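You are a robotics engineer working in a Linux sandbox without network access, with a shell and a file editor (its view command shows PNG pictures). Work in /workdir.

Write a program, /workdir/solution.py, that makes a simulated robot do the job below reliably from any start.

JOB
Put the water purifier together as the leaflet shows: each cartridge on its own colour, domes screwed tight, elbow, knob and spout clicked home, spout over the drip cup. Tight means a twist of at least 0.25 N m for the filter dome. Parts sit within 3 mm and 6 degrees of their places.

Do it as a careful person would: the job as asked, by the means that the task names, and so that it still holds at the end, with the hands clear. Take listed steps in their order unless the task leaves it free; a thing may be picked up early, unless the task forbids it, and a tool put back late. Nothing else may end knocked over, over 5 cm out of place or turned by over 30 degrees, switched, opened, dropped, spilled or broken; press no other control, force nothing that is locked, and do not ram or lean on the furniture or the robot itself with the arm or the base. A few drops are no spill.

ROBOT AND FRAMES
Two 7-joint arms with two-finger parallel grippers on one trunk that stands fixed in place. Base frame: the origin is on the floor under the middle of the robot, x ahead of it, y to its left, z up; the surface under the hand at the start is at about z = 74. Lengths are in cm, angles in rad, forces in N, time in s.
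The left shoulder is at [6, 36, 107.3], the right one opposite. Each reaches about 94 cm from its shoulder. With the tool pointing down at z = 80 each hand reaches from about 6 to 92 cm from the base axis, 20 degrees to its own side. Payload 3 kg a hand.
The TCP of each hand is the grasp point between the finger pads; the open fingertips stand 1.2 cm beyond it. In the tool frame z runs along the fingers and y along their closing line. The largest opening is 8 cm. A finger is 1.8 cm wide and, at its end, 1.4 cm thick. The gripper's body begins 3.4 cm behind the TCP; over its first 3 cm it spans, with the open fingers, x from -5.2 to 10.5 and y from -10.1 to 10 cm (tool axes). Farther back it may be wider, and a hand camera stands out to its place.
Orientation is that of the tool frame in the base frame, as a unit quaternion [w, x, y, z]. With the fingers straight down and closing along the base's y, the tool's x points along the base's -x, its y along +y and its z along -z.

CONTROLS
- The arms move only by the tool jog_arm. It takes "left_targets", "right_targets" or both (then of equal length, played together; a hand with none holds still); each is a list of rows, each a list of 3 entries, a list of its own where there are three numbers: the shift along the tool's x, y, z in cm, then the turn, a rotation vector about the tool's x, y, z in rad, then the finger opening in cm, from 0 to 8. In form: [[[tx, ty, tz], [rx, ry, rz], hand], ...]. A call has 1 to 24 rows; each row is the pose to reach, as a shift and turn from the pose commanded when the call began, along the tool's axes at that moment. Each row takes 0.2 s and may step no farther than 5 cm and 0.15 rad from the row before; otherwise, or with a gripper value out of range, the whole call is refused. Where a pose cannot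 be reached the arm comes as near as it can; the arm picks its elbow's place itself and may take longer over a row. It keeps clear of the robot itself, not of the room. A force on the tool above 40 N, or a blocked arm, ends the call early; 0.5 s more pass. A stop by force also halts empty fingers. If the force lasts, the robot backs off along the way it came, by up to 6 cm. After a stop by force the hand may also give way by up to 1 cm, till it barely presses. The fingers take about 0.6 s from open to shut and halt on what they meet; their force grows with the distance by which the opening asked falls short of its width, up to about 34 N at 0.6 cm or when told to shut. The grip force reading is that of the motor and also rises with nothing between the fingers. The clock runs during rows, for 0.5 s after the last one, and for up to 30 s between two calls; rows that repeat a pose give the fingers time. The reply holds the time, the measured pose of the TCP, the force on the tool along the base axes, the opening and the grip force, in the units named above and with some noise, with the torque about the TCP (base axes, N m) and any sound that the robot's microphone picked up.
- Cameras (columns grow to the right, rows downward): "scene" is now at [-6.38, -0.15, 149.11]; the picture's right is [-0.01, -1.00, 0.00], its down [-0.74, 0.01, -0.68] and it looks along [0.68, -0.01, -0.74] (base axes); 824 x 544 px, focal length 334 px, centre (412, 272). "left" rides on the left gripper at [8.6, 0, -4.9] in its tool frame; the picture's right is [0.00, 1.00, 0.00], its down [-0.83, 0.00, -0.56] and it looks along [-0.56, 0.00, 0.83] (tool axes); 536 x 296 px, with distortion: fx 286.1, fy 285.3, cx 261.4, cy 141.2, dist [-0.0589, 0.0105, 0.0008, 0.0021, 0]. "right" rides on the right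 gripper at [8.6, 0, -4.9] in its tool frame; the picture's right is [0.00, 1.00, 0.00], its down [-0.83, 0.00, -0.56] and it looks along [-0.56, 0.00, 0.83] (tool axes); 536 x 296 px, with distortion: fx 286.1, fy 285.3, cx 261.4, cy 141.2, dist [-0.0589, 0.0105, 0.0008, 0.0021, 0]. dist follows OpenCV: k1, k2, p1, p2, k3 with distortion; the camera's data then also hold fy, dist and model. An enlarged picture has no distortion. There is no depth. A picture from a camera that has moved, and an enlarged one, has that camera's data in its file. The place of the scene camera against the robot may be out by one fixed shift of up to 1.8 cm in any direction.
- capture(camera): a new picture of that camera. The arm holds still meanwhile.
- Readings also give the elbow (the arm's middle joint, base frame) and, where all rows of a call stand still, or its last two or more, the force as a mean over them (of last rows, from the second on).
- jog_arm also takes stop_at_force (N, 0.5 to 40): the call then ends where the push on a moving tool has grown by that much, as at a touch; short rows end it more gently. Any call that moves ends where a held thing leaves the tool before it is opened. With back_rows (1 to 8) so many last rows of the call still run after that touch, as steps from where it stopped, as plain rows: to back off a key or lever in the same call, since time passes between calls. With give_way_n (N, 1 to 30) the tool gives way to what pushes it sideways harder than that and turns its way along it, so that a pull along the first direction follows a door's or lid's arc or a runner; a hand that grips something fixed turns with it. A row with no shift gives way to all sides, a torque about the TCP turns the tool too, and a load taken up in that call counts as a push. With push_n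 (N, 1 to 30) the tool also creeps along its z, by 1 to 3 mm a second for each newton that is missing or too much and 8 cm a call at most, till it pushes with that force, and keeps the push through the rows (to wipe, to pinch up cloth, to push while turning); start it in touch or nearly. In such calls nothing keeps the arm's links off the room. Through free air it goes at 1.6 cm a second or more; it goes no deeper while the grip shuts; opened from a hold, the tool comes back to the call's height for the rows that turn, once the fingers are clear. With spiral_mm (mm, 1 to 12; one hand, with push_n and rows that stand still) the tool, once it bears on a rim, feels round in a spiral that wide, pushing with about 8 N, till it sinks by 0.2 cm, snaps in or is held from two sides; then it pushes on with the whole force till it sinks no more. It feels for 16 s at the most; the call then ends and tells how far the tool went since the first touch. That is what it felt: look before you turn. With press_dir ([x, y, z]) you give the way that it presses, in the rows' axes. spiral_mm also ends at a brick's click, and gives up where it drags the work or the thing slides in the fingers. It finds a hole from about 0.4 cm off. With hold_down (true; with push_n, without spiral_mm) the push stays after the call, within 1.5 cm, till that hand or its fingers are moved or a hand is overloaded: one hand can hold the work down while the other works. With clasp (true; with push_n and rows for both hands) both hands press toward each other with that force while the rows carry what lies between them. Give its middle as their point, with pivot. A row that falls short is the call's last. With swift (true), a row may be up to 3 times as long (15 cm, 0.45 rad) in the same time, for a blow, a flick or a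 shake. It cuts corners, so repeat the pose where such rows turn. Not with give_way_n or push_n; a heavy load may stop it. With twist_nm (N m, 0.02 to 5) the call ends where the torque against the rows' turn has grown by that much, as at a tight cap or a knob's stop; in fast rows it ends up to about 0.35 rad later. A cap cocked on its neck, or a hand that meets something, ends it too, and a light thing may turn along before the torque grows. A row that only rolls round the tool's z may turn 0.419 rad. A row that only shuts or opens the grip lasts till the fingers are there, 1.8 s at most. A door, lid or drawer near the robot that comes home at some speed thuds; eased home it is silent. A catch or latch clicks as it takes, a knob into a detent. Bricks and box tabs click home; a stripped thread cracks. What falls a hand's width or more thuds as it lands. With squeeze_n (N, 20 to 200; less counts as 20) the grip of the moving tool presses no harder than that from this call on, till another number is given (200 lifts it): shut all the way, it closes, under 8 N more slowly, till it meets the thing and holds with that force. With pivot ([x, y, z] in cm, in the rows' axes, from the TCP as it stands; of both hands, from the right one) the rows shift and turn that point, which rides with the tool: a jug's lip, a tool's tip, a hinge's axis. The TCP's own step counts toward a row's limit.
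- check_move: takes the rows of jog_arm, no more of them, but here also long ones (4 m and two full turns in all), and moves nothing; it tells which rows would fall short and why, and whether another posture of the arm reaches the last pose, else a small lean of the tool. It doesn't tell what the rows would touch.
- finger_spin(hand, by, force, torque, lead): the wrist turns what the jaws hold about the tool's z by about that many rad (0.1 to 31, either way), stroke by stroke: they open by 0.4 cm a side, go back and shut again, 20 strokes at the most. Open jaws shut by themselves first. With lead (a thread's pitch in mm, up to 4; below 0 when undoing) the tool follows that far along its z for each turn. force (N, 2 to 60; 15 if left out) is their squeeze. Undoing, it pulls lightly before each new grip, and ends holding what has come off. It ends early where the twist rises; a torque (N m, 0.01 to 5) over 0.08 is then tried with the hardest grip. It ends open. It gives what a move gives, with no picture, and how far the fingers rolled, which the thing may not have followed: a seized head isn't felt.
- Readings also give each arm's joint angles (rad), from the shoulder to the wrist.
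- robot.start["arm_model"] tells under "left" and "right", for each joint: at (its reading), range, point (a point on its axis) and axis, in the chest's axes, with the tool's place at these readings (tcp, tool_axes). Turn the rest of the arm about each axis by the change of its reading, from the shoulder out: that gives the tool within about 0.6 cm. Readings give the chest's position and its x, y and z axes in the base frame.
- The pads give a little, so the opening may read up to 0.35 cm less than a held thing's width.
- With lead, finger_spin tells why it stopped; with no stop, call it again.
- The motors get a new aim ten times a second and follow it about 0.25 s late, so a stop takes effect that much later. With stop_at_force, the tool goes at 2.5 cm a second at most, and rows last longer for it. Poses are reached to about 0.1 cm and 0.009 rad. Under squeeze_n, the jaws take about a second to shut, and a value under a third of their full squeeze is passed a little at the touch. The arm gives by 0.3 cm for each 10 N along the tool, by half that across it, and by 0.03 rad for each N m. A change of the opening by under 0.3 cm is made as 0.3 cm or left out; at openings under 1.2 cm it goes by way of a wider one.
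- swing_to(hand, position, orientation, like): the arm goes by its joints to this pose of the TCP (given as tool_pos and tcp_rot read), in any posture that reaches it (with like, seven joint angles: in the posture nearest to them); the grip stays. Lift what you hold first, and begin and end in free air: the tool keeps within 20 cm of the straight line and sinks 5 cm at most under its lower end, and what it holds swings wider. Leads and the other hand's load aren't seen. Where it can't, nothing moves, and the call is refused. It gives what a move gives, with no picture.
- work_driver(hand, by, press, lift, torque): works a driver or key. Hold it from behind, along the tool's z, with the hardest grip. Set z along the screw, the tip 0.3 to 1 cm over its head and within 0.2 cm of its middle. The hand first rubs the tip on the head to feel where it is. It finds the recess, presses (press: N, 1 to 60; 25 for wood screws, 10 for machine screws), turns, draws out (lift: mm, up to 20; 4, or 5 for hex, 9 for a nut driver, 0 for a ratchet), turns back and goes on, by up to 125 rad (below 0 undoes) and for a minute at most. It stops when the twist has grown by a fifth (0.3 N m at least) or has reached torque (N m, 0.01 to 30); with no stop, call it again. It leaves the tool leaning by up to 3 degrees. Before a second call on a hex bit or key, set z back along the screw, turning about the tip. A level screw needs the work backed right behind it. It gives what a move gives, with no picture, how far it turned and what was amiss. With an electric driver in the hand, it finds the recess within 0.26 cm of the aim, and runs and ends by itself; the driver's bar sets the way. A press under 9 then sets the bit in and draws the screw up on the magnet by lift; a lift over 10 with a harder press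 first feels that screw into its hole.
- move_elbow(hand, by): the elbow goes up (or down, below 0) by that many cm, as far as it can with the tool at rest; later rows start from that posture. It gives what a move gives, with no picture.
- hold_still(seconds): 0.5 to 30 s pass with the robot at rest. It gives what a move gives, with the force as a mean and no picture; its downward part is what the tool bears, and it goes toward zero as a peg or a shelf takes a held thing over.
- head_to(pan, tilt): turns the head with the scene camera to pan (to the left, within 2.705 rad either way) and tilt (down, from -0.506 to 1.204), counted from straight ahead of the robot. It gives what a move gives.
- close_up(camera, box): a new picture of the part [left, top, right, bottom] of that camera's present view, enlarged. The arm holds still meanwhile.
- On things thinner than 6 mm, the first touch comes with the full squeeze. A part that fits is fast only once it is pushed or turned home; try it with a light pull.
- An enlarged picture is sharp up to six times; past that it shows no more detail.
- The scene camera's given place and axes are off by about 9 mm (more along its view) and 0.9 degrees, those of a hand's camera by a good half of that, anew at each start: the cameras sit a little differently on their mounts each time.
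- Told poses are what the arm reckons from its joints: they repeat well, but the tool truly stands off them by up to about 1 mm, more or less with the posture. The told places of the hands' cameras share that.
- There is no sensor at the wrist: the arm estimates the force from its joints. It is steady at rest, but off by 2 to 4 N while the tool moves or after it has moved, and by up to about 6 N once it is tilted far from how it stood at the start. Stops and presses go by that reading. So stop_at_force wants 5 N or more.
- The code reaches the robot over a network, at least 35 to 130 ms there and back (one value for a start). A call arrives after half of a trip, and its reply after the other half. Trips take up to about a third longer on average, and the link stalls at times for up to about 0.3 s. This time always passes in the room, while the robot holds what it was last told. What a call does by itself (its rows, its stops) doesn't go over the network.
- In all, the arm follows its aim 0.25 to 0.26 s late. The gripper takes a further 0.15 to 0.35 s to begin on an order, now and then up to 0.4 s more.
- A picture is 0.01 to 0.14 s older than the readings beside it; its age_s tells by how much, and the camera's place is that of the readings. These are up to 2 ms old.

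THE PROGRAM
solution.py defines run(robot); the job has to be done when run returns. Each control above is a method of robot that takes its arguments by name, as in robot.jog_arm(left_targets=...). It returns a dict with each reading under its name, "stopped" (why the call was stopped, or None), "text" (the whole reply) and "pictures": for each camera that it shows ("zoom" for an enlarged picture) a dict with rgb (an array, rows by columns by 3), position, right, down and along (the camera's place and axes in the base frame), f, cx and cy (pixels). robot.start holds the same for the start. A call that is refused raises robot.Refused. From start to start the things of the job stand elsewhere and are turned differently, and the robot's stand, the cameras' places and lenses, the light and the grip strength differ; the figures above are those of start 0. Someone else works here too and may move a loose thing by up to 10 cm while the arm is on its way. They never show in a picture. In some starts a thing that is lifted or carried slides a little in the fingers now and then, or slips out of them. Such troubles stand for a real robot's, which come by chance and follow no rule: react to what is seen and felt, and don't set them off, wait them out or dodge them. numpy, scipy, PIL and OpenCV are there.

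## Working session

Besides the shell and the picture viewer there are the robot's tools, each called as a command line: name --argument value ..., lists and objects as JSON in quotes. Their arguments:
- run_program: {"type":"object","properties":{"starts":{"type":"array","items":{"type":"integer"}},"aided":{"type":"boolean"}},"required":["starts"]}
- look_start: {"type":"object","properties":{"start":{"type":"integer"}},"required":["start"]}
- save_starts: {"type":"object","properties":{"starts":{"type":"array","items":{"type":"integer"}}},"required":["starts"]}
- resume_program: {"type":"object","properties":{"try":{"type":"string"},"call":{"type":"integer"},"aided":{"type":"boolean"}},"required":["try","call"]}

Start 0 reads:
clock: 0.0
left_tool_pos: [54.38, 19.79, 104.83]
left_tcp_rot: [0.0, 0.0, 1.0, 0.0]
left_ft_force: [0.0, 0.0, 0.0]
left_moment: [0.0, 0.0, 0.0]
left_width: 8.0
left_gripper_force: 0.0
left_joint angles: [0.223, -0.086, 0.099, 2.232, 0.01, 0.995, 0.316]
left_elbow: [11.09, 34.0, 139.49]
right_tool_pos: [61.38, -31.78, 104.95]
right_tcp_rot: [0.001, 0.0, 1.0, 0.0]
right_ft_force: [0.0, 0.0, 0.0]
right_moment: [0.0, 0.0, 0.0]
right_width: 8.0
right_gripper_force: 0.0
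right_joint angles: [0.058, 0.044, 0.017, 2.073, 0.0, 1.025, 0.077]
right_elbow: [15.6, -35.29, 138.49]
chest position: [-0.01, 0.01, 107.29]
chest axes: [[1.0, 0.0002, 0.0], [-0.0002, 1.0, 0.0], [0.0, 0.0, 1.0]]
head pan, tilt: [-0.016, 0.827]
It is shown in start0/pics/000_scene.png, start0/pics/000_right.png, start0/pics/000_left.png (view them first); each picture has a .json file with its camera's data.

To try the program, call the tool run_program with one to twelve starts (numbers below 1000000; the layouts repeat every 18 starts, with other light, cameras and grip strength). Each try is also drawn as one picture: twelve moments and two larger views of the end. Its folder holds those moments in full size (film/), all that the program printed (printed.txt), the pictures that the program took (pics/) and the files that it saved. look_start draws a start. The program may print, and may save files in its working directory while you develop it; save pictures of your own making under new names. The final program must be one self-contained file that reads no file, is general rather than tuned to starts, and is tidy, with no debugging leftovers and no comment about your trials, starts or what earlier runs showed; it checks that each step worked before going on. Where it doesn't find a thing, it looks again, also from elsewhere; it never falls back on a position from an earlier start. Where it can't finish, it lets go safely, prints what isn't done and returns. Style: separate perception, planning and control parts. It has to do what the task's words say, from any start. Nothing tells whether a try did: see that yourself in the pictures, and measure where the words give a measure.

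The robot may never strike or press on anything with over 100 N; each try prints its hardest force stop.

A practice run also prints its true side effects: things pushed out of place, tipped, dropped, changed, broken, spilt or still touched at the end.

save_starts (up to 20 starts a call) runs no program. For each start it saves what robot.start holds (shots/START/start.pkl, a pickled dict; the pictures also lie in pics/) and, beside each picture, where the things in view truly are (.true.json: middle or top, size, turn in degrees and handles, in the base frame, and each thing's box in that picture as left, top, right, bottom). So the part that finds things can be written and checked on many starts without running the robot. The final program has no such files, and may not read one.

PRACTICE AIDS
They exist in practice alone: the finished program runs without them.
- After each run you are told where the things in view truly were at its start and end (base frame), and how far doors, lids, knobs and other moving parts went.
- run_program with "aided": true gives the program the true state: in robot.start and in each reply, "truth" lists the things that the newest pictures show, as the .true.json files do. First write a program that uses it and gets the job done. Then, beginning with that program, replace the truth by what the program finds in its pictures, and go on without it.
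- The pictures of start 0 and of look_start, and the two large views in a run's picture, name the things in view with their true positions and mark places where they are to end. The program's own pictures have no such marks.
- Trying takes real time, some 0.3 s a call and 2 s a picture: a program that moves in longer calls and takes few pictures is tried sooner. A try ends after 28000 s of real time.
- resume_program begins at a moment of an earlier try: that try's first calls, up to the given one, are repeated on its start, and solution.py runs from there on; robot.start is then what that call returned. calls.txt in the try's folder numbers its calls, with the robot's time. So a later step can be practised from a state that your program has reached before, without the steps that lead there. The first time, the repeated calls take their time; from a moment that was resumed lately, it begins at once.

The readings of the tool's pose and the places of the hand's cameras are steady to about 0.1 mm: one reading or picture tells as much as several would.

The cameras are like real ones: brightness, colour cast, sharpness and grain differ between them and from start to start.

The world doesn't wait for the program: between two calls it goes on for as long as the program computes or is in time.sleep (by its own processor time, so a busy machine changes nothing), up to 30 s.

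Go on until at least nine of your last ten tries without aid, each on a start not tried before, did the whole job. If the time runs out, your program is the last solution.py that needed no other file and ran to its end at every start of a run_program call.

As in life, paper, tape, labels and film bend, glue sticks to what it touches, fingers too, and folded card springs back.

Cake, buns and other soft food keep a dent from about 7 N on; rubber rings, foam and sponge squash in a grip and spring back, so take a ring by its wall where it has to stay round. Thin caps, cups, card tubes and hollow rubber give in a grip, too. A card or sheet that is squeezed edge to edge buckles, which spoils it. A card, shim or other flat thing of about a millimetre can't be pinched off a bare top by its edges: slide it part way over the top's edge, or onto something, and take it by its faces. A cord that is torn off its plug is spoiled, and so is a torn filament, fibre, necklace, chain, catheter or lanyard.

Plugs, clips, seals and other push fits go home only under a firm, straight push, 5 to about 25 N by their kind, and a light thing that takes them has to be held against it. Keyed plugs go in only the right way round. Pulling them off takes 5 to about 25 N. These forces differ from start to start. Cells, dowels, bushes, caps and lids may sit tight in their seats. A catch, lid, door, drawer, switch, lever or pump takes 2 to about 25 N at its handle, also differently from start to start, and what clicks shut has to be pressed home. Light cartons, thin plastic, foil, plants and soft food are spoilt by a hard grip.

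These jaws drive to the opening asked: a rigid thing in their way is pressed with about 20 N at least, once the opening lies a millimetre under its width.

```bash
cd /workdir; ls -laR . | head -50; cat start0/pics/*.json; nproc; free -g; python3 -c "import cv2, scipy, numpy; print(cv2.__version__, scipy.__version__, numpy.__version__)"
```

```text
.:
total 16
drwxr-xr-x  4 agent agent 4096 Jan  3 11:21 .
drwxr-xr-x 22 root  root  4096 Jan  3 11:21 ..
drwxr-xr-x  2 agent agent 4096 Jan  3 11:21 pics
drwxr-xr-x  3 agent agent 4096 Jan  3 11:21 start0

./pics:
total 8
drwxr-xr-x 2 agent agent 4096 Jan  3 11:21 .
drwxr-xr-x 4 agent agent 4096 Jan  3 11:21 ..

./start0:
total 12
drwxr-xr-x 3 agent agent 4096 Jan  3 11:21 .
drwxr-xr-x 4 agent agent 4096 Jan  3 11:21 ..
drwxr-xr-x 2 agent agent 4096 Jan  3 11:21 pics

./start0/pics:
total 972
drwxr-xr-x 2 agent agent   4096 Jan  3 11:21 .
drwxr-xr-x 3 agent agent   4096 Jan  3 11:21 ..
-rw-r--r-- 1 agent agent    272 Jan  1  1970 000_left.json
-rw-r--r-- 1 agent agent 202403 Jan  1  1970 000_left.png
-rw-r--r-- 1 agent agent    270 Jan  1  1970 000_right.json
-rw-r--r-- 1 agent agent 207396 Jan  1  1970 000_right.png
-rw-r--r-- 1 agent agent    195 Jan  1  1970 000_scene.json
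-rw-r--r-- 1 agent agent 559145 Jan  1  1970 000_scene.png
{"position": [45.76, 19.81, 109.75], "right": [-0.0005, 1.0, 0.0012], "down": [0.8265, -0.0003, 0.5629], "along": [0.5629, 0.0012, -0.8265], "f": 286.1, "cx": 261.4, "cy": 141.2, "fy": 285.3, "dist": [-0.0589, 0.0105, 0.0008, 0.0021, 0], "model": "radial", "age_s": 0.043}{"position": [52.85, -31.75, 109.77], "right": [-0.0, 1.0, 0.0014], "down": [0.8262, -0.0007, 0.5634], "along": [0.5634, 0.0012, -0.8262], "f": 286.1, "cx": 261.4, "cy": 141.2, "fy": 285.3, "dist": [-0.0589, 0.0105, 0.0008, 0.0021, 0], "model": "radial", "age_s": 0.025}{"position": [-6.38, -0.15, 149.11], "right": [-0.0147, -0.9999, 0.0], "down": [-0.7356, 0.0108, -0.6774], "along": [0.6773, -0.01, -0.7357], "f": 334.4, "cx": 412.0, "cy": 272.0, "age_s": 0.048}2
               total        used        free      shared  buff/cache   available
Mem:               3           0           3           0           0           3
Swap:              0           0           0
4.12.0 1.16.1 2.3.5
```

View /workdir/start0/pics/000_scene.png

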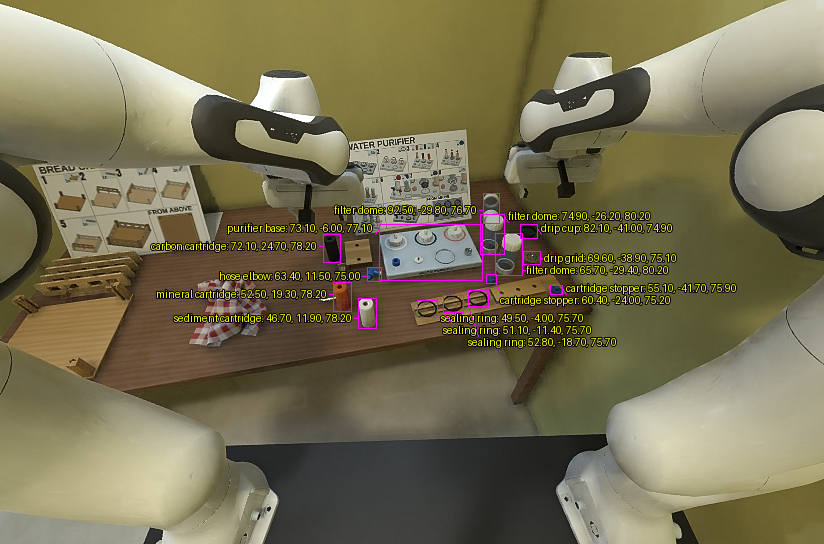

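View /workdir/start0/pics/000_right.png

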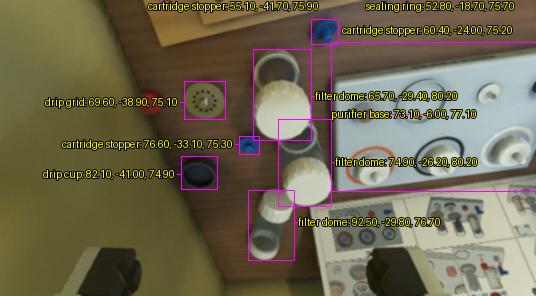

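View /workdir/start0/pics/000_left.png

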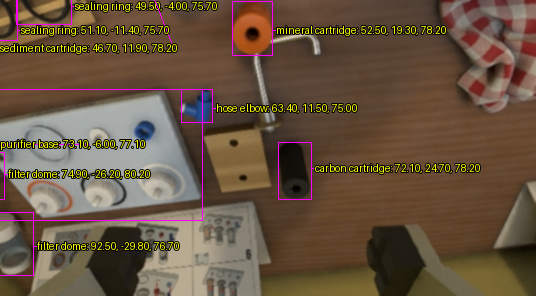

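save_starts --starts '[0,1,2,3,4,5,6,7,8,9,10,11,12,13,14,15,16,17]'

```text
shots/0: start.pkl, pics/000_scene.true.json, pics/000_right.true.json, pics/000_left.true.json
shots/1: start.pkl, pics/000_scene.true.json, pics/000_right.true.json, pics/000_left.true.json
shots/2: start.pkl, pics/000_scene.true.json, pics/000_right.true.json, pics/000_left.true.json
shots/3: start.pkl, pics/000_scene.true.json, pics/000_right.true.json, pics/000_left.true.json
shots/4: start.pkl, pics/000_scene.true.json, pics/000_right.true.json, pics/000_left.true.json
shots/5: start.pkl, pics/000_scene.true.json, pics/000_right.true.json, pics/000_left.true.json
shots/6: start.pkl, pics/000_scene.true.json, pics/000_right.true.json, pics/000_left.true.json
shots/7: start.pkl, pics/000_scene.true.json, pics/000_right.true.json, pics/000_left.true.json
shots/8: start.pkl, pics/000_scene.true.json, pics/000_right.true.json, pics/000_left.true.json
shots/9: start.pkl, pics/000_scene.true.json, pics/000_right.true.json, pics/000_left.true.json
shots/10: start.pkl, pics/000_scene.true.json, pics/000_right.true.json, pics/000_left.true.json
shots/11: start.pkl, pics/000_scene.true.json, pics/000_right.true.json, pics/000_left.true.json
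shots/12: start.pkl, pics/000_scene.true.json, pics/000_right.true.json, pics/000_left.true.json
shots/13: start.pkl, pics/000_scene.true.json, pics/000_right.true.json, pics/000_left.true.json
shots/14: start.pkl, pics/000_scene.true.json, pics/000_right.true.json, pics/000_left.true.json
shots/15: start.pkl, pics/000_scene.true.json, pics/000_right.true.json, pics/000_left.true.json
shots/16: start.pkl, pics/000_scene.true.json, pics/000_right.true.json, pics/000_left.true.json
shots/17: start.pkl, pics/000_scene.true.json, pics/000_right.true.json, pics/000_left.true.json
```

look_start --start 1

```text
clock: 0.0
left_tool_pos: [48.3, -4.47, 102.19]
left_tcp_rot: [0.0, 0.0, 1.0, 0.0]
left_ft_force: [0.0, 0.0, 0.0]
left_moment: [0.0, 0.0, 0.0]
left_width: 8.0
left_gripper_force: 0.0
left_joint angles: [0.707, 0.161, 0.058, 1.995, -0.01, 0.988, 0.771]
left_elbow: [15.71, 27.1, 137.2]
right_tool_pos: [43.48, -46.69, 105.05]
right_tcp_rot: [0.0, 0.0, 1.0, 0.0]
right_ft_force: [0.0, 0.0, 0.0]
right_moment: [0.0, 0.0, 0.0]
right_width: 8.0
right_gripper_force: 0.0
right_joint angles: [-0.284, -0.463, 0.007, 2.597, 0.003, 1.007, -0.281]
right_elbow: [-0.4, -34.07, 139.3]
chest position: [0.0, -0.01, 107.3]
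chest axes: [[1.0, 0.0, 0.0], [0.0, 1.0, 0.0], [0.0, 0.0, 1.0]]
head pan, tilt: [-0.534, 0.923]
pictures: runs/002_start1/pics/000_scene.png, runs/002_start1/pics/000_right.png, runs/002_start1/pics/000_left.png
```

```bash
cd /workdir; ls -R shots/0 runs; cat shots/0/pics/000_scene.true.json; echo; python3 -c "
import pickle
d=pickle.load(open('shots/0/start.pkl','rb'))
for k,v in d.items():
    if k=='pictures':
        for c,p in v.items(): print(c,{kk:(vv if kk!='rgb' else vv.shape) for kk,vv in p.items()})
    else: print(k,':',v)
"
```

```text
runs:
002_start1

runs/002_start1:
pics

runs/002_start1/pics:
000_left.json
000_left.png
000_right.json
000_right.png
000_scene.json
000_scene.png

shots/0:
pics
start.pkl

shots/0/pics:
000_left.json
000_left.png
000_left.true.json
000_right.json
000_right.png
000_right.true.json
000_scene.json
000_scene.png
000_scene.true.json
{"time_s": 0.0, "things": [{"name": "purifier base", "centre": [73.1, -6.0, 77.1], "size": [30.0, 19.0, 6.2], "yaw": -80.0, "tilt": 0, "foot_top_z": [74.0, 80.2], "box": [379, 224, 482, 280]}, {"name": "sealing ring", "centre": [49.5, -4.0, 75.7], "size": [5.6, 5.5, 0.5], "yaw": -77.0, "tilt": 0, "foot_top_z": [75.5, 76.0], "box": [417, 300, 437, 317]}, {"name": "sediment cartridge", "centre": [46.7, 11.9, 78.2], "size": [3.8, 3.6, 8.5], "yaw": -172.0, "tilt": 0, "foot_top_z": [74.0, 82.5], "box": [358, 298, 376, 328]}, {"name": "cartridge stopper", "centre": [60.4, -24.0, 75.2], "size": [3.0, 3.0, 2.7], "yaw": 4.0, "tilt": 43, "foot_top_z": [73.1, 77.4], "box": [486, 274, 496, 283]}, {"name": "sealing ring", "centre": [51.1, -11.4, 75.7], "size": [5.6, 5.5, 0.5], "yaw": -77.0, "tilt": 0, "foot_top_z": [75.5, 76.0], "box": [443, 295, 463, 312]}, {"name": "carbon cartridge", "centre": [72.1, 24.7, 78.2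], "size": [3.8, 3.6, 8.5], "yaw": 114.0, "tilt": 0, "foot_top_z": [74.0, 82.5], "box": [323, 234, 340, 262]}, {"name": "cartridge stopper", "centre": [55.1, -41.7, 75.9], "size": [3.0, 3.0, 2.7], "yaw": -144.0, "tilt": 0, "foot_top_z": [74.6, 77.2], "box": [550, 285, 562, 294]}, {"name": "sealing ring", "centre": [52.8, -18.7, 75.7], "size": [5.6, 5.5, 0.5], "yaw": -77.0, "tilt": 0, "foot_top_z": [75.5, 76.0], "box": [468, 290, 488, 306]}, {"name": "mineral cartridge", "centre": [52.5, 19.3, 78.2], "size": [3.8, 3.6, 8.5], "yaw": 111.0, "tilt": 0, "foot_top_z": [74.0, 82.5], "box": [333, 282, 351, 311]}, {"name": "cartridge stopper", "centre": [76.6, -33.1, 75.3], "size": [3.0, 3.0, 2.7], "yaw": 139.0, "tilt": 0, "foot_top_z": [74.0, 76.7]}, {"name": "drip cup", "centre": [82.1, -41.0, 74.9], "size": [5.4, 5.4, 1.8], "yaw": -83.0, "tilt": 0, "foot_top_z": [74.0, 75.8], "box": [520, 224, 537, 238]}, {"name": "drip grid", "centre": [69.6, -38.9, 75.1], "size": [5.4, 5.4, 2.2], "yaw": 124.0, "tilt": 0, "foot_top_z": [74.0, 76.1], "box": [523, 251, 540, 264]}, {"name": "filter dome", "centre": [65.7, -29.4, 80.2], "size": [5.6, 5.5, 12.4], "yaw": -81.0, "tilt": 0, "foot_top_z": [74.0, 86.4], "box": [495, 233, 522, 275]}, {"name": "filter dome", "centre": [74.9, -26.2, 80.2], "size": [5.6, 5.5, 12.4], "yaw": -86.0, "tilt": 0, "foot_top_z": [74.0, 86.4], "box": [480, 214, 504, 254]}, {"name": "filter dome", "centre": [92.5, -29.8, 76.7], "size": [5.6, 5.5, 12.4], "yaw": -101.0, "tilt": 91, "foot_top_z": [73.9, 79.5], "box": [483, 193, 499, 223]}, {"name": "hose elbow", "centre": [63.4, 11.5, 75.0], "size": [3.8, 2.1, 4.5], "yaw": 76.0, "tilt": 90, "foot_top_z": [73.7, 76.2], "box": [367, 267, 381, 281]}]}
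stopped : None
text : clock: 0.0
left_tool_pos: [54.38, 19.79, 104.83]
left_tcp_rot: [0.0, 0.0, 1.0, 0.0]
left_ft_force: [0.0, 0.0, 0.0]
left_moment: [0.0, 0.0, 0.0]
left_width: 8.0
left_gripper_force: 0.0
left_joint angles: [0.223, -0.086, 0.099, 2.232, 0.01, 0.995, 0.316]
left_elbow: [11.09, 34.0, 139.49]
right_tool_pos: [61.38, -31.78, 104.95]
right_tcp_rot: [0.001, 0.0, 1.0, 0.0]
right_ft_force: [0.0, 0.0, 0.0]
right_moment: [0.0, 0.0, 0.0]
right_width: 8.0
right_gripper_force: 0.0
right_joint angles: [0.058, 0.044, 0.017, 2.073, 0.0, 1.025, 0.077]
right_elbow: [15.6, -35.29, 138.49]
chest position: [-0.01, 0.01, 107.29]
chest axes: [[1.0, 0.0002, 0.0], [-0.0002, 1.0, 0.0], [0.0, 0.0, 1.0]]
head pan, tilt: [-0.016, 0.827]
clock : 0.0
left_tool_pos : [54.38, 19.79, 104.83]
left_tcp_rot : [0.0, 0.0, 1.0, 0.0]
left_ft_force : [0.0, 0.0, 0.0]
left_moment : [0.0, 0.0, 0.0]
left_width : 8.0
left_gripper_force : 0.0
left_joint angles : [0.223, -0.086, 0.099, 2.232, 0.01, 0.995, 0.316]
left_elbow : [11.09, 34.0, 139.49]
right_tool_pos : [61.38, -31.78, 104.95]
right_tcp_rot : [0.001, 0.0, 1.0, 0.0]
right_ft_force : [0.0, 0.0, 0.0]
right_moment : [0.0, 0.0, 0.0]
right_width : 8.0
right_gripper_force : 0.0
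right_joint angles : [0.058, 0.044, 0.017, 2.073, 0.0, 1.025, 0.077]
right_elbow : [15.6, -35.29, 138.49]
chest position : [-0.01, 0.01, 107.29]
chest axes : [[1.0, 0.0002, 0.0], [-0.0002, 1.0, 0.0], [0.0, 0.0, 1.0]]
head pan, tilt : [-0.016, 0.827]
scene {'position': array([ -6.38,  -0.15, 149.11]), 'right': array([-0.0147, -0.9999,  0.    ]), 'down': array([-0.7356,  0.0108, -0.6774]), 'along': array([ 0.6773, -0.01  , -0.7357]), 'f': 334.4, 'cx': 412.0, 'cy': 272.0, 'age_s': 0.048, 'rgb': (544, 824, 3)}
right {'position': array([ 52.85, -31.75, 109.77]), 'right': array([-0.    ,  1.    ,  0.0014]), 'down': array([ 8.262e-01, -7.000e-04,  5.634e-01]), 'along': array([ 0.5634,  0.0012, -0.8262]), 'f': 286.1, 'cx': 261.4, 'cy': 141.2, 'fy': 285.3, 'dist': array([-0.0589,  0.0105,  0.0008,  0.0021,  0.    ]), 'model': 'radial', 'age_s': 0.025, 'rgb': (296, 536, 3)}
left {'position': array([ 45.76,  19.81, 109.75]), 'right': array([-5.0e-04,  1.0e+00,  1.2e-03]), 'down': array([ 8.265e-01, -3.000e-04,  5.629e-01]), 'along': array([ 0.5629,  0.0012, -0.8265]), 'f': 286.1, 'cx': 261.4, 'cy': 141.2, 'fy': 285.3, 'dist': array([-0.0589,  0.0105,  0.0008,  0.0021,  0.    ]), 'model': 'radial', 'age_s': 0.043, 'rgb': (296, 536, 3)}
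arm_model : {'left': {'at': [0.22288, -0.08604, 0.09861, 2.23193, 0.00977, 0.99519, 0.31538], 'range': [[-2.86234, 2.86234], [-1.72788, 1.72788], [-2.86234, 2.86234], [0.10472, 3.03687], [-2.86234, 2.86234], [-0.57596, 3.12414], [-3.64774, 2.07694]], 'point': [[6.0, 36.0, 0.0], [6.0, 36.0, 0.0], [3.35, 36.6, 31.48], [11.15, 34.0, 32.19], [46.01, 22.53, 18.22], [46.01, 22.53, 18.22], [54.38, 19.8, 7.52]], 'axis': [[0.0, 0.0, -1.0], [0.221, 0.9753, 0.0], [0.0839, -0.019, -0.9963], [0.3156, 0.9489, 0.0085], [-0.7976, 0.2604, 0.5441], [0.3105, 0.9506, 0.0002], [-0.0004, -0.0001, 1.0]], 'slides': [False, False, False, False, False, False, False], 'tcp': [54.39, 19.8, -2.48], 'tool_axes': [[-1.0, 0.0003, -0.0004], [0.0003, 1.0, 0.0001], [0.0004, 0.0001, -1.0]]}, 'right': {'at': [0.05777, 0.04276, 0.0178, 2.07328, -0.00052, 1.02433, 0.07645], 'range': [[-2.86234, 2.86234], [-1.72788, 1.72788], [-2.86234, 2.86234], [0.10472, 3.03687], [-2.86234, 2.86234], [-0.57596, 3.12414], [-3.64774, 2.07694]], 'point': [[6.0, -36.0, 0.0], [6.0, -36.0, 0.0], [7.35, -35.92, 31.57], [15.57, -35.3, 31.22], [52.57, -32.48, 18.35], [52.57, -32.48, 18.35], [61.36, -31.81, 7.66]], 'axis': [[0.0, 0.0, 1.0], [-0.0578, 0.9983, 0.0], [0.0428, 0.0025, 0.9991], [-0.0756, 0.9971, 0.0008], [0.8525, 0.065, -0.5187], [-0.0759, 0.9971, 0.0003], [0.0011, 0.0004, -1.0]], 'slides': [False, False, False, False, False, False, False], 'tcp': [61.37, -31.81, -2.34], 'tool_axes': [[-1.0, 0.0006, -0.0011], [0.0006, 1.0, 0.0004], [0.0011, 0.0004, -1.0]]}}
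```

View /workdir/runs/002_start1/pics/000_scene.png

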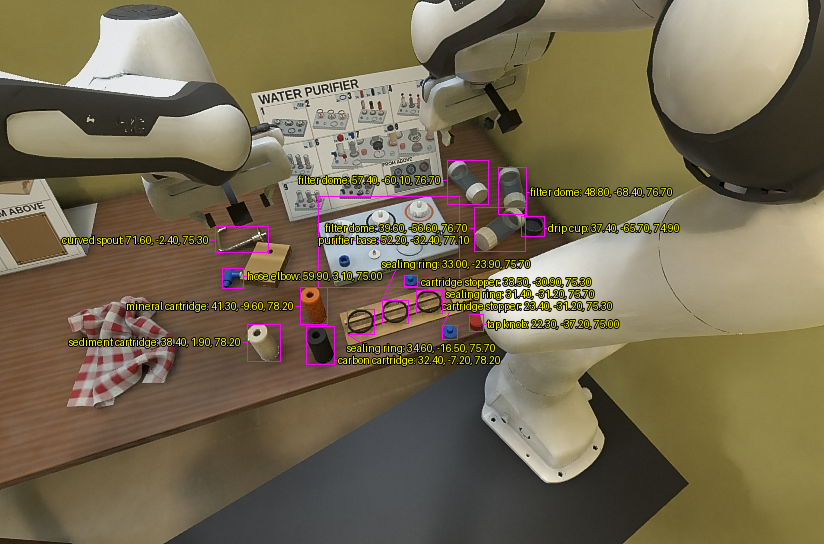

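```bash
cd /workdir; cat > survey.py <<'E'
import json,pickle,numpy as np
for s in range(18):
    d=pickle.load(open(f'shots/{s}/start.pkl','rb'))
    print('=== ',s,'L',d['left_tool_pos'],'R',d['right_tool_pos'],d['head pan, tilt'])
    seen={}
    for c in ['scene','left','right']:
        for t in json.load(open(f'shots/{s}/pics/000_{c}.true.json'))['things']:
            seen[(t['name'],tuple(t['centre']))]=t
    for k in sorted(seen):
        t=seen[k]; print('  ',t['name'],t['centre'],t['size'],t['yaw'],t['tilt'],t['foot_top_z'],{a:b for a,b in t.items() if a not in('name','centre','size','yaw','tilt','foot_top_z','box')} or '')
E
python3 survey.py | head -130
cat > solution.py <<'E'
import numpy as np
from PIL import Image
def run(robot):
    print(robot.start.get('truth'))
    def mv(hand, d):
        n=int(np.ceil(np.linalg.norm(d)/4))
        rows=[[list(np.array(d)*(i+1)/n),[0,0,0],8] for i in range(n)]
        return robot.jog_arm(**{hand+'_targets':rows})
    r=mv('left',[10,22,-10]); print(r['text']); print(r['pictures'].keys())
    r=mv('right',[15,-20,-10]); print(r['text'])
    robot.capture(camera='scene')
    for box in ([330,125,475,235],[335,135,410,185],[400,128,475,178],[335,170,410,220],[400,165,475,215],[370,215,490,295],[460,185,570,300],[310,225,390,330],[400,270,580,330]):
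        r=robot.close_up(camera='scene',box=box)
        print(r['text'], {k:(v if k!='rgb' else v.shape) for k,v in r['pictures']['zoom'].items()})
E
```

```text
===  0 L [54.38, 19.79, 104.83] R [61.38, -31.78, 104.95] [-0.016, 0.827]
   carbon cartridge [72.1, 24.7, 78.2] [3.8, 3.6, 8.5] 114.0 0 [74.0, 82.5] 
   cartridge stopper [55.1, -41.7, 75.9] [3.0, 3.0, 2.7] -144.0 0 [74.6, 77.2] 
   cartridge stopper [60.4, -24.0, 75.2] [3.0, 3.0, 2.7] 4.0 43 [73.1, 77.4] 
   cartridge stopper [76.6, -33.1, 75.3] [3.0, 3.0, 2.7] 139.0 0 [74.0, 76.7] 
   drip cup [82.1, -41.0, 74.9] [5.4, 5.4, 1.8] -83.0 0 [74.0, 75.8] 
   drip grid [69.6, -38.9, 75.1] [5.4, 5.4, 2.2] 124.0 0 [74.0, 76.1] 
   filter dome [65.7, -29.4, 80.2] [5.6, 5.5, 12.4] -81.0 0 [74.0, 86.4] 
   filter dome [74.9, -26.2, 80.2] [5.6, 5.5, 12.4] -86.0 0 [74.0, 86.4] 
   filter dome [92.5, -29.8, 76.7] [5.6, 5.5, 12.4] -101.0 91 [73.9, 79.5] 
   hose elbow [63.4, 11.5, 75.0] [3.8, 2.1, 4.5] 76.0 90 [73.7, 76.2] 
   mineral cartridge [52.5, 19.3, 78.2] [3.8, 3.6, 8.5] 111.0 0 [74.0, 82.5] 
   purifier base [73.1, -6.0, 77.1] [30.0, 19.0, 6.2] -80.0 0 [74.0, 80.2] 
   sealing ring [49.5, -4.0, 75.7] [5.6, 5.5, 0.5] -77.0 0 [75.5, 76.0] 
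   sealing ring [51.1, -11.4, 75.7] [5.6, 5.5, 0.5] -77.0 0 [75.5, 76.0] 
   sealing ring [52.8, -18.7, 75.7] [5.6, 5.5, 0.5] -77.0 0 [75.5, 76.0] 
   sediment cartridge [46.7, 11.9, 78.2] [3.8, 3.6, 8.5] -172.0 0 [74.0, 82.5] 
===  1 L [48.3, -4.47, 102.19] R [43.48, -46.69, 105.05] [-0.534, 0.923]
   carbon cartridge [32.4, -7.2, 78.2] [3.8, 3.6, 8.5] 146.0 0 [74.0, 82.5] 
   cartridge stopper [23.4, -31.2, 75.3] [3.0, 3.0, 2.7] 167.0 0 [74.0, 76.7] 
   cartridge stopper [38.5, -30.9, 75.3] [3.0, 3.0, 2.7] 67.0 0 [74.0, 76.7] 
   curved spout [71.6, -2.4, 75.3] [10.3, 4.2, 12.3] 173.0 99 [72.3, 78.4] 
   drip cup [37.4, -65.7, 74.9] [5.4, 5.4, 1.8] -29.0 0 [74.0, 75.8] 
   filter dome [39.6, -56.6, 76.7] [5.6, 5.5, 12.4] -170.0 91 [73.9, 79.5] 
   filter dome [48.8, -68.4, 76.7] [5.6, 5.5, 12.4] -121.0 91 [73.9, 79.5] 
   filter dome [57.4, -60.1, 76.7] [5.6, 5.5, 12.4] -95.0 91 [73.9, 79.5] 
   hose elbow [59.9, 3.1, 75.0] [3.8, 2.1, 4.5] 61.0 90 [73.7, 76.2] 
   mineral cartridge [41.3, -9.6, 78.2] [3.8, 3.6, 8.5] -113.0 0 [74.0, 82.5] 
   purifier base [52.2, -32.4, 77.1] [30.0, 19.0, 6.2] -102.0 0 [74.0, 80.2] 
   sealing ring [31.4, -31.2, 75.7] [5.6, 5.5, 0.5] -102.0 0 [75.5, 76.0] 
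   sealing ring [33.0, -23.9, 75.7] [5.6, 5.5, 0.5] -102.0 0 [75.5, 76.0] 
   sealing ring [34.6, -16.5, 75.7] [5.6, 5.5, 0.5] -102.0 0 [75.5, 76.0] 
   sediment cartridge [38.4, 1.9, 78.2] [3.8, 3.6, 8.5] -177.0 0 [74.0, 82.5] 
   tap knob [22.3, -37.2, 75.0] [3.0, 2.9, 2.0] 178.0 0 [74.0, 76.0] 
===  2 L [64.46, 13.56, 103.11] R [53.97, -35.28, 100.36] [-0.239, 0.829]
   carbon cartridge [55.4, 6.6, 78.2] [3.8, 3.6, 8.5] -165.0 0 [74.0, 82.5] 
   cartridge stopper [40.9, -41.4, 75.3] [3.0, 3.0, 2.7] -132.0 0 [74.0, 76.7] 
   cartridge stopper [43.1, -4.1, 75.3] [3.0, 3.0, 2.7] 176.0 0 [74.0, 76.7] 
   cartridge stopper [54.2, -25.7, 75.3] [3.0, 3.0, 2.7] -98.0 0 [74.0, 76.7] 
   drip cup [61.2, -53.1, 74.9] [5.4, 5.4, 1.8] 4.0 0 [74.0, 75.8] 
   drip grid [38.5, -50.4, 75.1] [5.4, 5.4, 2.2] -1.0 0 [74.0, 76.1] 
   filter dome [47.2, -52.4, 76.7] [5.6, 5.5, 12.4] -125.0 91 [73.9, 79.5] 
   filter dome [65.2, -43.5, 76.7] [5.6, 5.5, 12.4] -118.0 91 [73.9, 79.5] 
   filter dome [78.6, -44.4, 76.7] [5.6, 5.5, 12.4] -165.0 91 [73.9, 79.5] 
   hose elbow [43.4, 6.3, 75.0] [3.8, 2.1, 4.5] -107.0 90 [73.7, 76.2] 
   mineral cartridge [67.2, 14.5, 78.2] [3.8, 3.6, 8.5] -165.0 0 [74.0, 82.5] 
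   purifier base [67.0, -18.6, 77.1] [30.0, 19.0, 6.2] -94.0 0 [74.0, 80.2] 
   sealing ring [49.9, -18.8, 75.7] [5.6, 5.5, 0.5] -97.0 0 [75.5, 76.0] 
   sealing ring [50.8, -11.4, 75.7] [5.6, 5.5, 0.5] -97.0 0 [75.5, 76.0] 
   sealing ring [51.6, -3.9, 75.7] [5.6, 5.5, 0.5] -97.0 0 [75.5, 76.0] 
   sediment cartridge [53.0, 14.5, 78.2] [3.8, 3.6, 8.5] -60.0 0 [74.0, 82.5] 
===  3 L [64.65, 22.26, 104.67] R [45.63, -27.5, 99.66] [-0.194, 0.911]
   carbon cartridge [53.6, 26.5, 78.2] [3.8, 3.6, 8.5] -126.0 0 [74.0, 82.5] 
   cartridge stopper [31.2, -2.4, 75.3] [3.0, 3.0, 2.7] -151.0 0 [74.0, 76.7] 
   cartridge stopper [35.1, -28.7, 75.3] [3.0, 3.0, 2.7] 131.0 0 [74.0, 76.7] 
   cartridge stopper [61.7, -31.0, 75.3] [3.0, 3.0, 2.7] -37.0 0 [74.0, 76.7] 
   drip cup [56.4, -43.2, 74.9] [5.4, 5.4, 1.8] 56.0 0 [74.0, 75.8] 
   drip grid [45.9, -43.8, 75.1] [5.4, 5.4, 2.2] -17.0 0 [74.0, 76.1] 
   filter dome [54.5, -34.6, 80.2] [5.6, 5.5, 12.4] -88.0 0 [74.0, 86.4] 
   filter dome [65.5, -41.5, 76.7] [5.6, 5.5, 12.4] 12.0 91 [73.9, 79.5] 
   filter dome [73.9, -33.8, 76.7] [5.6, 5.5, 12.4] -2.0 91 [73.9, 79.5] 
   hose elbow [70.2, -9.1, 75.0] [3.8, 2.1, 4.5] -74.0 90 [73.7, 76.2] 
   mineral cartridge [34.1, 12.1, 78.2] [3.8, 3.6, 8.5] -5.0 0 [74.0, 82.5] 
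   purifier base [56.2, -10.0, 77.1] [30.0, 19.0, 6.2] -85.0 0 [74.0, 80.2] 
   sealing ring [37.6, 2.2, 75.7] [5.6, 5.5, 0.5] -82.0 0 [75.5, 76.0] 
   sealing ring [38.7, -5.2, 75.7] [5.6, 5.5, 0.5] -82.0 0 [75.5, 76.0] 
   sealing ring [39.8, -12.7, 75.7] [5.6, 5.5, 0.5] -82.0 0 [75.5, 76.0] 
   sediment cartridge [39.6, 18.6, 78.2] [3.8, 3.6, 8.5] -139.0 0 [74.0, 82.5] 
===  4 L [62.98, 0.73, 103.21] R [42.05, -33.58, 103.17] [-0.323, 0.829]
   carbon cartridge [50.2, 13.9, 78.2] [3.8, 3.6, 8.5] -83.0 0 [74.0, 82.5] 
   cartridge stopper [36.8, -35.2, 75.3] [3.0, 3.0, 2.7] -148.0 0 [74.0, 76.7] 
   cartridge stopper [37.8, -26.8, 75.3] [3.0, 3.0, 2.7] -106.0 0 [74.0, 76.7] 
   cartridge stopper [50.1, -32.5, 75.2] [3.0, 3.0, 2.7] 115.0 128 [73.0, 77.5] 
   drip cup [54.0, -54.8, 74.9] [5.4, 5.4, 1.8] -87.0 0 [74.0, 75.8] 
   drip grid [41.1, -58.1, 75.1] [5.4, 5.4, 2.2] -94.0 0 [74.0, 76.1] 
   filter dome [58.3, -60.1, 76.7] [5.6, 5.5, 12.4] -81.0 91 [73.9, 79.5] 
   filter dome [69.6, -58.6, 76.7] [5.6, 5.5, 12.4] -13.0 91 [73.9, 79.5] 
   filter dome [79.3, -47.6, 76.7] [5.6, 5.5, 12.4] -124.0 91 [73.9, 79.5] 
   hose elbow [61.4, 3.5, 75.0] [3.8, 2.1, 4.5] 41.0 90 [73.7, 76.2] 
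   mineral cartridge [46.2, -1.2, 78.2] [3.8, 3.6, 8.5] -106.0 0 [74.0, 82.5] 
   purifier base [62.6, -27.3, 77.1] [30.0, 19.0, 6.2] -99.0 0 [74.0, 80.2] 
   sealing ring [44.8, -24.4, 75.7] [5.6, 5.5, 0.5] -97.0 0 [75.5, 76.0] 
   sealing ring [45.7, -17.0, 75.7] [5.6, 5.5, 0.5] -97.0 0 [75.5, 76.0] 
   sealing ring [46.6, -9.5, 75.7] [5.6, 5.5, 0.5] -97.0 0 [75.5, 76.0] 
   sediment cartridge [65.2, 13.1, 78.2] [3.8, 3.6, 8.5] 76.0 0 [74.0, 82.5] 
===  5 L [48.24, 5.17, 101.04] R [38.94, -40.45, 100.33] [-0.225, 0.908]
   carbon cartridge [50.1, 6.9, 78.2] [3.8, 3.6, 8.5] 69.0 0 [74.0, 82.5] 
   cartridge stopper [31.4, -31.9, 75.3] [3.0, 3.0, 2.7] -29.0 0 [74.0, 76.7] 
   cartridge stopper [44.0, -43.9, 75.3] [3.0, 3.0, 2.7] -85.0 0 [74.0, 76.7] 
   cartridge stopper [50.2, -45.9, 75.3] [3.0, 3.0, 2.7] -68.0 0 [74.0, 76.7] 
   drip cup [56.8, -57.3, 74.9] [5.4, 5.4, 1.8] -20.0 0 [74.0, 75.8] 
   drip grid [47.3, -55.5, 75.1] [5.4, 5.4, 2.2] 67.0 0 [74.0, 76.1] 
   filter dome [57.2, -47.2, 80.2] [5.6, 5.5, 12.4] -72.0 0 [74.0, 86.4] 
   filter dome [66.0, -55.0, 76.7] [5.6, 5.5, 12.4] 177.0 91 [73.9, 79.5] 
   filter dome [74.2, -48.4, 76.7] [5.6, 5.5, 12.4] -162.0 91 [73.9, 79.5] 
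   hose elbow [42.2, -1.3, 75.0] [3.8, 2.1, 4.5] -34.0 90 [73.7, 76.2] 
   mineral cartridge [30.7, 2.5, 78.2] [3.8, 3.6, 8.5] -99.0 0 [74.0, 82.5] 
   purifier base [56.9, -22.4, 77.1] [30.0, 19.0, 6.2] -85.0 0 [74.0, 80.2] 
   sealing ring [37.8, -9.2, 75.7] [5.6, 5.5, 0.5] -89.0 0 [75.5, 76.0] 
   sealing ring [37.9, -16.7, 75.7] [5.6, 5.5, 0.5] -89.0 0 [75.5, 76.0] 
   sealing ring [38.1, -24.2, 75.7] [5.6, 5.5, 0.5] -89.0 0 [75.5, 76.0] 
   sediment cartridge [42.1, 11.0, 78.2] [3.8, 3.6, 8.5] 77.0 0 [74.0, 82.5] 
===  6 L [48.34, 4.05, 102.72] R [47.12, -44.21, 103.87] [-0.361, 0.833]
   carbon cartridge [60.8, -1.8, 78.2] [3.8, 3.6, 8.5] -97.0 0 [74.0, 82.5] 
   cartridge stopper [31.0, -43.8, 75.3] [3.0, 3.0, 2.7] -32.0 0 [74.0, 76.7] 
   cartridge stopper [33.4, -37.8, 75.3] [3.0, 3.0, 2.7] 59.0 0 [74.0, 76.7] 
   cartridge stopper [64.8, -52.0, 75.3] [3.0, 3.0, 2.7] 85.0 0 [74.0, 76.7] 
   drip cup [48.4, -55.3, 74.9] [5.4, 5.4, 1.8] 7.0 0 [74.0, 75.8] 
   drip grid [37.5, -58.5, 75.1] [5.4, 5.4, 2.2] -99.0 0 [74.0, 76.1] 
   filter dome [50.1, -47.2, 80.2] [5.6, 5.5, 12.4] -103.0 0 [74.0, 86.4] 
   filter dome [57.4, -51.0, 80.2] [5.6, 5.5, 12.4] -113.0 0 [74.0, 86.4] 
   filter dome [74.3, -58.4, 76.7] [5.6, 5.5, 12.4] -10.0 91 [73.9, 79.5] 
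   hose elbow [78.8, 2.0, 75.0] [3.8, 2.1, 4.5] -92.0 90 [73.7, 76.2] 
   mineral cartridge [50.4, -1.7, 78.2] [3.8, 3.6, 8.5] 36.0 0 [74.0, 82.5] 
   purifier base [61.9, -27.6, 77.1] [30.0, 19.0, 6.2] -87.0 0 [74.0, 80.2] 
   sealing ring [42.8, -25.6, 75.7] [5.6, 5.5, 0.5] -100.0 0 [75.5, 76.0] 
   sealing ring [44.0, -18.2, 75.7] [5.6, 5.5, 0.5] -100.0 0 [75.5, 76.0] 
   sealing ring [45.3, -10.8, 75.7] [5.6, 5.5, 0.5] -100.0 0 [75.5, 76.0] 
   sediment cartridge [70.9, 5.5, 78.2] [3.8, 3.6, 8.5] -59.0 0 [74.0, 82.5] 
===  7 L [64.86, 13.25, 99.01] R [40.49, -38.46, 105.76] [-0.353, 0.888]
   carbon cartridge [52.4, 17.0, 78.2] [3.8, 3.6, 8.5] 57.0 0 [74.0, 82.5] 
   cartridge stopper [31.3, -43.4, 75.3] [3.0, 3.0, 2.7] 35.0 0 [74.0, 76.7] 
   cartridge stopper [32.6, -20.1, 75.3] [3.0, 3.0, 2.7] 74.0 0 [74.0, 76.7] 
   cartridge stopper [46.7, 2.2, 75.3] [3.0, 3.0, 2.7] 136.0 0 [74.0, 76.7] 
   drip cup [60.2, -58.0, 74.9] [5.4, 5.4, 1.8] 26.0 0 [74.0, 75.8] 
   drip grid [33.6, -53.3, 75.1] [5.4, 5.4, 2.2] 112.0 0 [74.0, 76.1] 
   filter dome [48.4, -53.4, 76.7] [5.6, 5.5, 12.4] 88.0 91 [73.9, 79.5] 
   filter dome [53.7, -46.0, 76.7] [5.6, 5.5, 12.4] 84.0 91 [73.9, 79.5] 
   filter dome [77.3, -50.6, 76.7] [5.6, 5.5, 12.4] 72.0 91 [73.9, 79.5] 
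   hose elbow [71.6, -21.3, 75.0] [3.8, 2.1, 4.5] -94.0 90 [73.7, 76.2] 
```

run_program --starts '[0]' --aided true

```text
start 0: the program ran to its end; ended at 4 s after 12 calls; force stops 1, the hardest at 44 N; side effects: none; picture: runs/003_start0/film.png
truly, at the start (base frame, cm): purifier base middle [73.1, -6.0, 77.1], turned -80.0 degrees; sealing ring middle [49.5, -4.0, 75.7], turned -77.0 degrees; sediment cartridge middle [46.7, 11.9, 78.2], turned -172.0 degrees; cartridge stopper middle [60.4, -24.0, 75.2], turned 4.0 degrees; sealing ring middle [51.1, -11.4, 75.7], turned -77.0 degrees; carbon cartridge middle [72.1, 24.7, 78.2], turned 114.0 degrees; cartridge stopper middle [55.1, -41.7, 75.9], turned -144.0 degrees; sealing ring middle [52.8, -18.7, 75.7], turned -77.0 degrees; mineral cartridge middle [52.5, 19.3, 78.2], turned 111.0 degrees; cartridge stopper middle [76.6, -33.1, 75.3], turned 139.0 degrees; drip cup middle [82.1, -41.0, 74.9], turned -83.0 degrees; drip grid middle [69.6, -38.9, 75.1], turned 124.0 degrees; filter dome middle [65.7, -29.4, 80.2], turned -81.0 degrees; filter dome middle [74.9, -26.2, 80.2], turned -86.0 degrees; filter dome middle [92.5, -29.8, 76.7], turned -101.0 degrees; hose elbow middle [63.4, 11.5, 75.0], turned 76.0 degrees
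truly, at the end (base frame, cm): purifier base middle [73.1, -6.0, 77.1], turned -80.0 degrees; sealing ring middle [49.5, -4.0, 75.7], turned -77.0 degrees; sediment cartridge middle [46.7, 11.9, 78.2], turned -172.0 degrees; cartridge stopper middle [60.4, -24.0, 75.2], turned 4.0 degrees; sealing ring middle [51.1, -11.4, 75.7], turned -77.0 degrees; carbon cartridge middle [72.1, 24.7, 78.2], turned 114.0 degrees; cartridge stopper middle [55.1, -41.7, 75.9], turned -144.0 degrees; sealing ring middle [52.8, -18.7, 75.7], turned -77.0 degrees; mineral cartridge middle [52.5, 19.3, 78.2], turned 111.0 degrees; cartridge stopper middle [76.6, -33.1, 75.3], turned 139.0 degrees; drip cup middle [82.1, -41.0, 74.9], turned -83.0 degrees; drip grid middle [69.6, -38.9, 75.1], turned 124.0 degrees; filter dome middle [65.7, -29.4, 80.2], turned -81.0 degrees; filter dome middle [74.9, -26.2, 80.2], turned -86.0 degrees; filter dome middle [92.5, -29.8, 76.7], turned -101.0 degrees; hose elbow middle [63.4, 11.5, 75.0], turned 76.0 degrees
y([-1.510e-02, -9.999e-01,  2.000e-04]), 'down': array([-0.7356,  0.011 , -0.6774]), 'along': array([ 0.6773, -0.0103, -0.7357]), 'f': 3638.4, 'cx': 841.8, 'cy': 1490.6, 'age_s': 0.04, 'rgb': (544, 824, 3)}
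10.88 times; it has an f, cx and cy of its own {'position': array([-6.3800e+00, -1.3000e-01,  1.4911e+02]), 'right': array([-1.500e-02, -9.999e-01,  2.000e-04]), 'down': array([-0.7356,  0.0109, -0.6773]), 'along': array([ 0.6773, -0.0103, -0.7357]), 'f': 3638.4, 'cx': 134.6, 'cy': 1566.7, 'age_s': 0.023, 'rgb': (544, 824, 3)}
10.88 times; it has an f, cx and cy of its own {'position': array([-6.3700e+00, -1.3000e-01,  1.4911e+02]), 'right': array([-1.500e-02, -9.999e-01,  2.000e-04]), 'down': array([-0.7356,  0.0109, -0.6773]), 'along': array([ 0.6772, -0.0103, -0.7357]), 'f': 3638.4, 'cx': 841.8, 'cy': 1109.8, 'age_s': 0.04, 'rgb': (544, 824, 3)}
10.88 times; it has an f, cx and cy of its own {'position': array([-6.3700e+00, -1.3000e-01,  1.4911e+02]), 'right': array([-1.500e-02, -9.999e-01,  1.000e-04]), 'down': array([-0.7356,  0.0109, -0.6773]), 'along': array([ 0.6772, -0.0102, -0.7357]), 'f': 3638.4, 'cx': 134.6, 'cy': 1164.2, 'age_s': 0.023, 'rgb': (544, 824, 3)}
6.80 times; it has an f, cx and cy of its own {'position': array([-6.3800e+00, -1.3000e-01,  1.4911e+02]), 'right': array([-1.500e-02, -9.999e-01,  1.000e-04]), 'down': array([-0.7356,  0.0109, -0.6773]), 'along': array([ 0.6773, -0.0103, -0.7357]), 'f': 2274.0, 'cx': 289.6, 'cy': 387.6, 'age_s': 0.016, 'rgb': (544, 824, 3)}
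4.73 times; it has an f, cx and cy of its own {'position': array([-6.3800e+00, -1.3000e-01,  1.4911e+02]), 'right': array([-1.500e-02, -9.999e-01,  1.000e-04]), 'down': array([-0.7356,  0.0109, -0.6773]), 'along': array([ 0.6773, -0.0103, -0.7357]), 'f': 1581.9, 'cx': -75.2, 'cy': 411.5, 'age_s': 0.043, 'rgb': (544, 824, 3)}
5.18 times; it has an f, cx and cy of its own {'position': array([-6.3800e+00, -1.3000e-01,  1.4911e+02]), 'right': array([-1.500e-02, -9.999e-01,  2.000e-04]), 'down': array([-0.7356,  0.0109, -0.6773]), 'along': array([ 0.6773, -0.0103, -0.7357]), 'f': 1732.6, 'cx': 733.2, 'cy': 243.5, 'age_s': 0.026, 'rgb': (544, 824, 3)}
4.58 times; it has an f, cx and cy of its own {'position': array([-6.3800e+00, -1.3000e-01,  1.4911e+02]), 'right': array([-1.500e-02, -9.999e-01,  2.000e-04]), 'down': array([-0.7356,  0.0109, -0.6773]), 'along': array([ 0.6773, -0.0103, -0.7357]), 'f': 1530.9, 'cx': 54.9, 'cy': 143.8, 'age_s': 0.019, 'rgb': (544, 824, 3)}
```

```bash
cd /workdir; ls runs/003_start0 runs/003_start0/pics; cat runs/003_start0/calls.txt; head -c 6000 runs/003_start0/printed.txt | tail -c 3200
```

```text
runs/003_start0:
calls.txt
film
film.png
pics
printed.txt
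solution.py

runs/003_start0/pics:
000_left.json
000_left.png
000_right.json
000_right.png
000_scene.json
000_scene.png
003_scene.json
003_scene.png
004_zoom.json
004_zoom.png
005_zoom.json
005_zoom.png
006_zoom.json
006_zoom.png
007_zoom.json
007_zoom.png
008_zoom.json
008_zoom.png
009_zoom.json
009_zoom.png
010_zoom.json
010_zoom.png
011_zoom.json
011_zoom.png
012_zoom.json
012_zoom.png
1 1.9 s jog_arm
2 3.5 s jog_arm
3 3.5 s capture
4 3.6 s close_up
5 3.6 s close_up
6 3.7 s close_up
7 3.7 s close_up
8 3.8 s close_up
9 3.8 s close_up
10 3.9 s close_up
11 4.0 s close_up
12 4.0 s close_up
out the tool's z of: [4.538, -3.316]
chest position: [0.01, -0.01, 107.29]
chest axes: [[1.0, 0.0001, -0.0002], [-0.0001, 1.0, 0.0002], [0.0002, -0.0002, 1.0]]
head pan, tilt: [-0.016, 0.827]
dict_keys([])
clock: 3.5
left_tool_pos: [44.42, 41.81, 114.84]
left_tcp_rot: [0.0, 0.0, 1.0, 0.0]
left_ft_force: [2.0, 2.2, -0.8]
left_moment: [-0.12, 0.16, -0.26]
left_width: 8.0
left_gripper_force: 0.0
left_joint angles: [0.037, -0.545, -0.155, 2.4, -0.084, 1.283, -0.073]
left_elbow: [-3.41, 37.6, 138.5]
right_tool_pos: [53.86, -40.44, 109.6]
right_tcp_rot: [-0.003, -0.02, 1.0, -0.003]
right_ft_force: [1.4, 4.2, 0.6]
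right_moment: [-0.2, -0.03, 0.11]
right_width: 8.0
right_gripper_force: 0.1
right_joint angles: [-0.019, -0.216, -0.066, 2.246, -0.023, 1.117, -0.115]
right_elbow: [7.19, -36.6, 139.9]
right joints allow a turn about the tool's z of: [2.269, -3.665]
chest position: [-0.0, 0.03, 107.29]
chest axes: [[1.0, -0.0002, -0.0001], [0.0002, 1.0, -0.0002], [0.0001, 0.0002, 1.0]]
head pan, tilt: [-0.016, 0.827]
stops so far: 1, the hardest at 44 N
stopped in row 5 (right hand): the force on the tool passed its limit at 44 N (the readings are from after the stop); the commanded pose is now the measured one
4.95 times; it has an f, cx and cy of its own {'position': array([-6.3800e+00, -1.4000e-01,  1.4911e+02]), 'right': array([-1.510e-02, -9.999e-01,  1.000e-04]), 'down': array([-0.7356,  0.011 , -0.6774]), 'along': array([ 0.6773, -0.0103, -0.7356]), 'f': 1653.8, 'cx': 459.0, 'cy': 727.0, 'age_s': 0.047, 'rgb': (544, 824, 3)}
10.88 times; it has an f, cx and cy of its own {'position': array([-6.3800e+00, -1.3000e-01,  1.4911e+02]), 'right': array([-1.510e-02, -9.999e-01,  2.000e-04]), 'down': array([-0.7356,  0.011 , -0.6774]), 'along': array([ 0.6773, -0.0103, -0.7357]), 'f': 3638.4, 'cx': 841.8, 'cy': 1490.6, 'age_s': 0.04, 'rgb': (544, 824, 3)}
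10.88 times; it has an f, cx and cy of its own {'position': array([-6.3800e+00, -1.3000e-01,  1.4911e+02]), 'right': array([-1.500e-02, -9.999e-01,  2.000e-04]), 'down': array([-0.7356,  0.0109, -0.6773]), 'along': array([ 0.6773, -0.0103, -0.7357]), 'f': 3638.4, 'cx': 134.6, 'cy': 1566.7, 'age_s': 0.023, 'rgb': (544, 824, 3)}
10.88 times; it has an f, cx and cy of its own {'position': array([-6.3700e+00, -1.3000e-01,  1.4911e+02]), 'right': array([-1.500e-02, -9.999e-01,  2.000e-04]), 'down': array([-0.7356,  0.0109, -0.6773]), 'along': array([ 0.6772, -0.0103, -0.7357]), 'f': 3638.4, 'cx': 841.8, 'cy': 1109.8, 'age_s': 0.04, 'rgb': (544, 824, 3)}
10.88 times; it has an f, cx and cy of its own {'position': array([-6.3700e+00, -1.3000e-01,  1.4911e+02]), 'right': array([-1.500e-02, -9.999e-01,  1.000e-04]), 'down': array([-0.7356,  0.0109, -0.6773]), 'along': array([ 0.6772, -0.0102, -0.7357]), 'f': 3638.4, 'cx': 134.6, 'cy': 1164.2, 'age_s': 0.023, 'rgb': (544, 824, 3)}
6.80 times; it has an f, cx and cy of its own {'position': array([-6.3800e+00, -1.3000e-01,  1.4911e+02]), 'right': array([-1.500e-02, -9.999e-01,  1.000e-04]), 'down': array([-0.7356,  0.0109, -0.6773]), 'along': array([ 0.6773, -0.0103, -0.7357]), 'f': 2274.0, 'cx': 289.6, 'cy': 387.6, 'age_s': 0.016, 'rgb': (544, 824, 3)}
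4.73 times; it 
```

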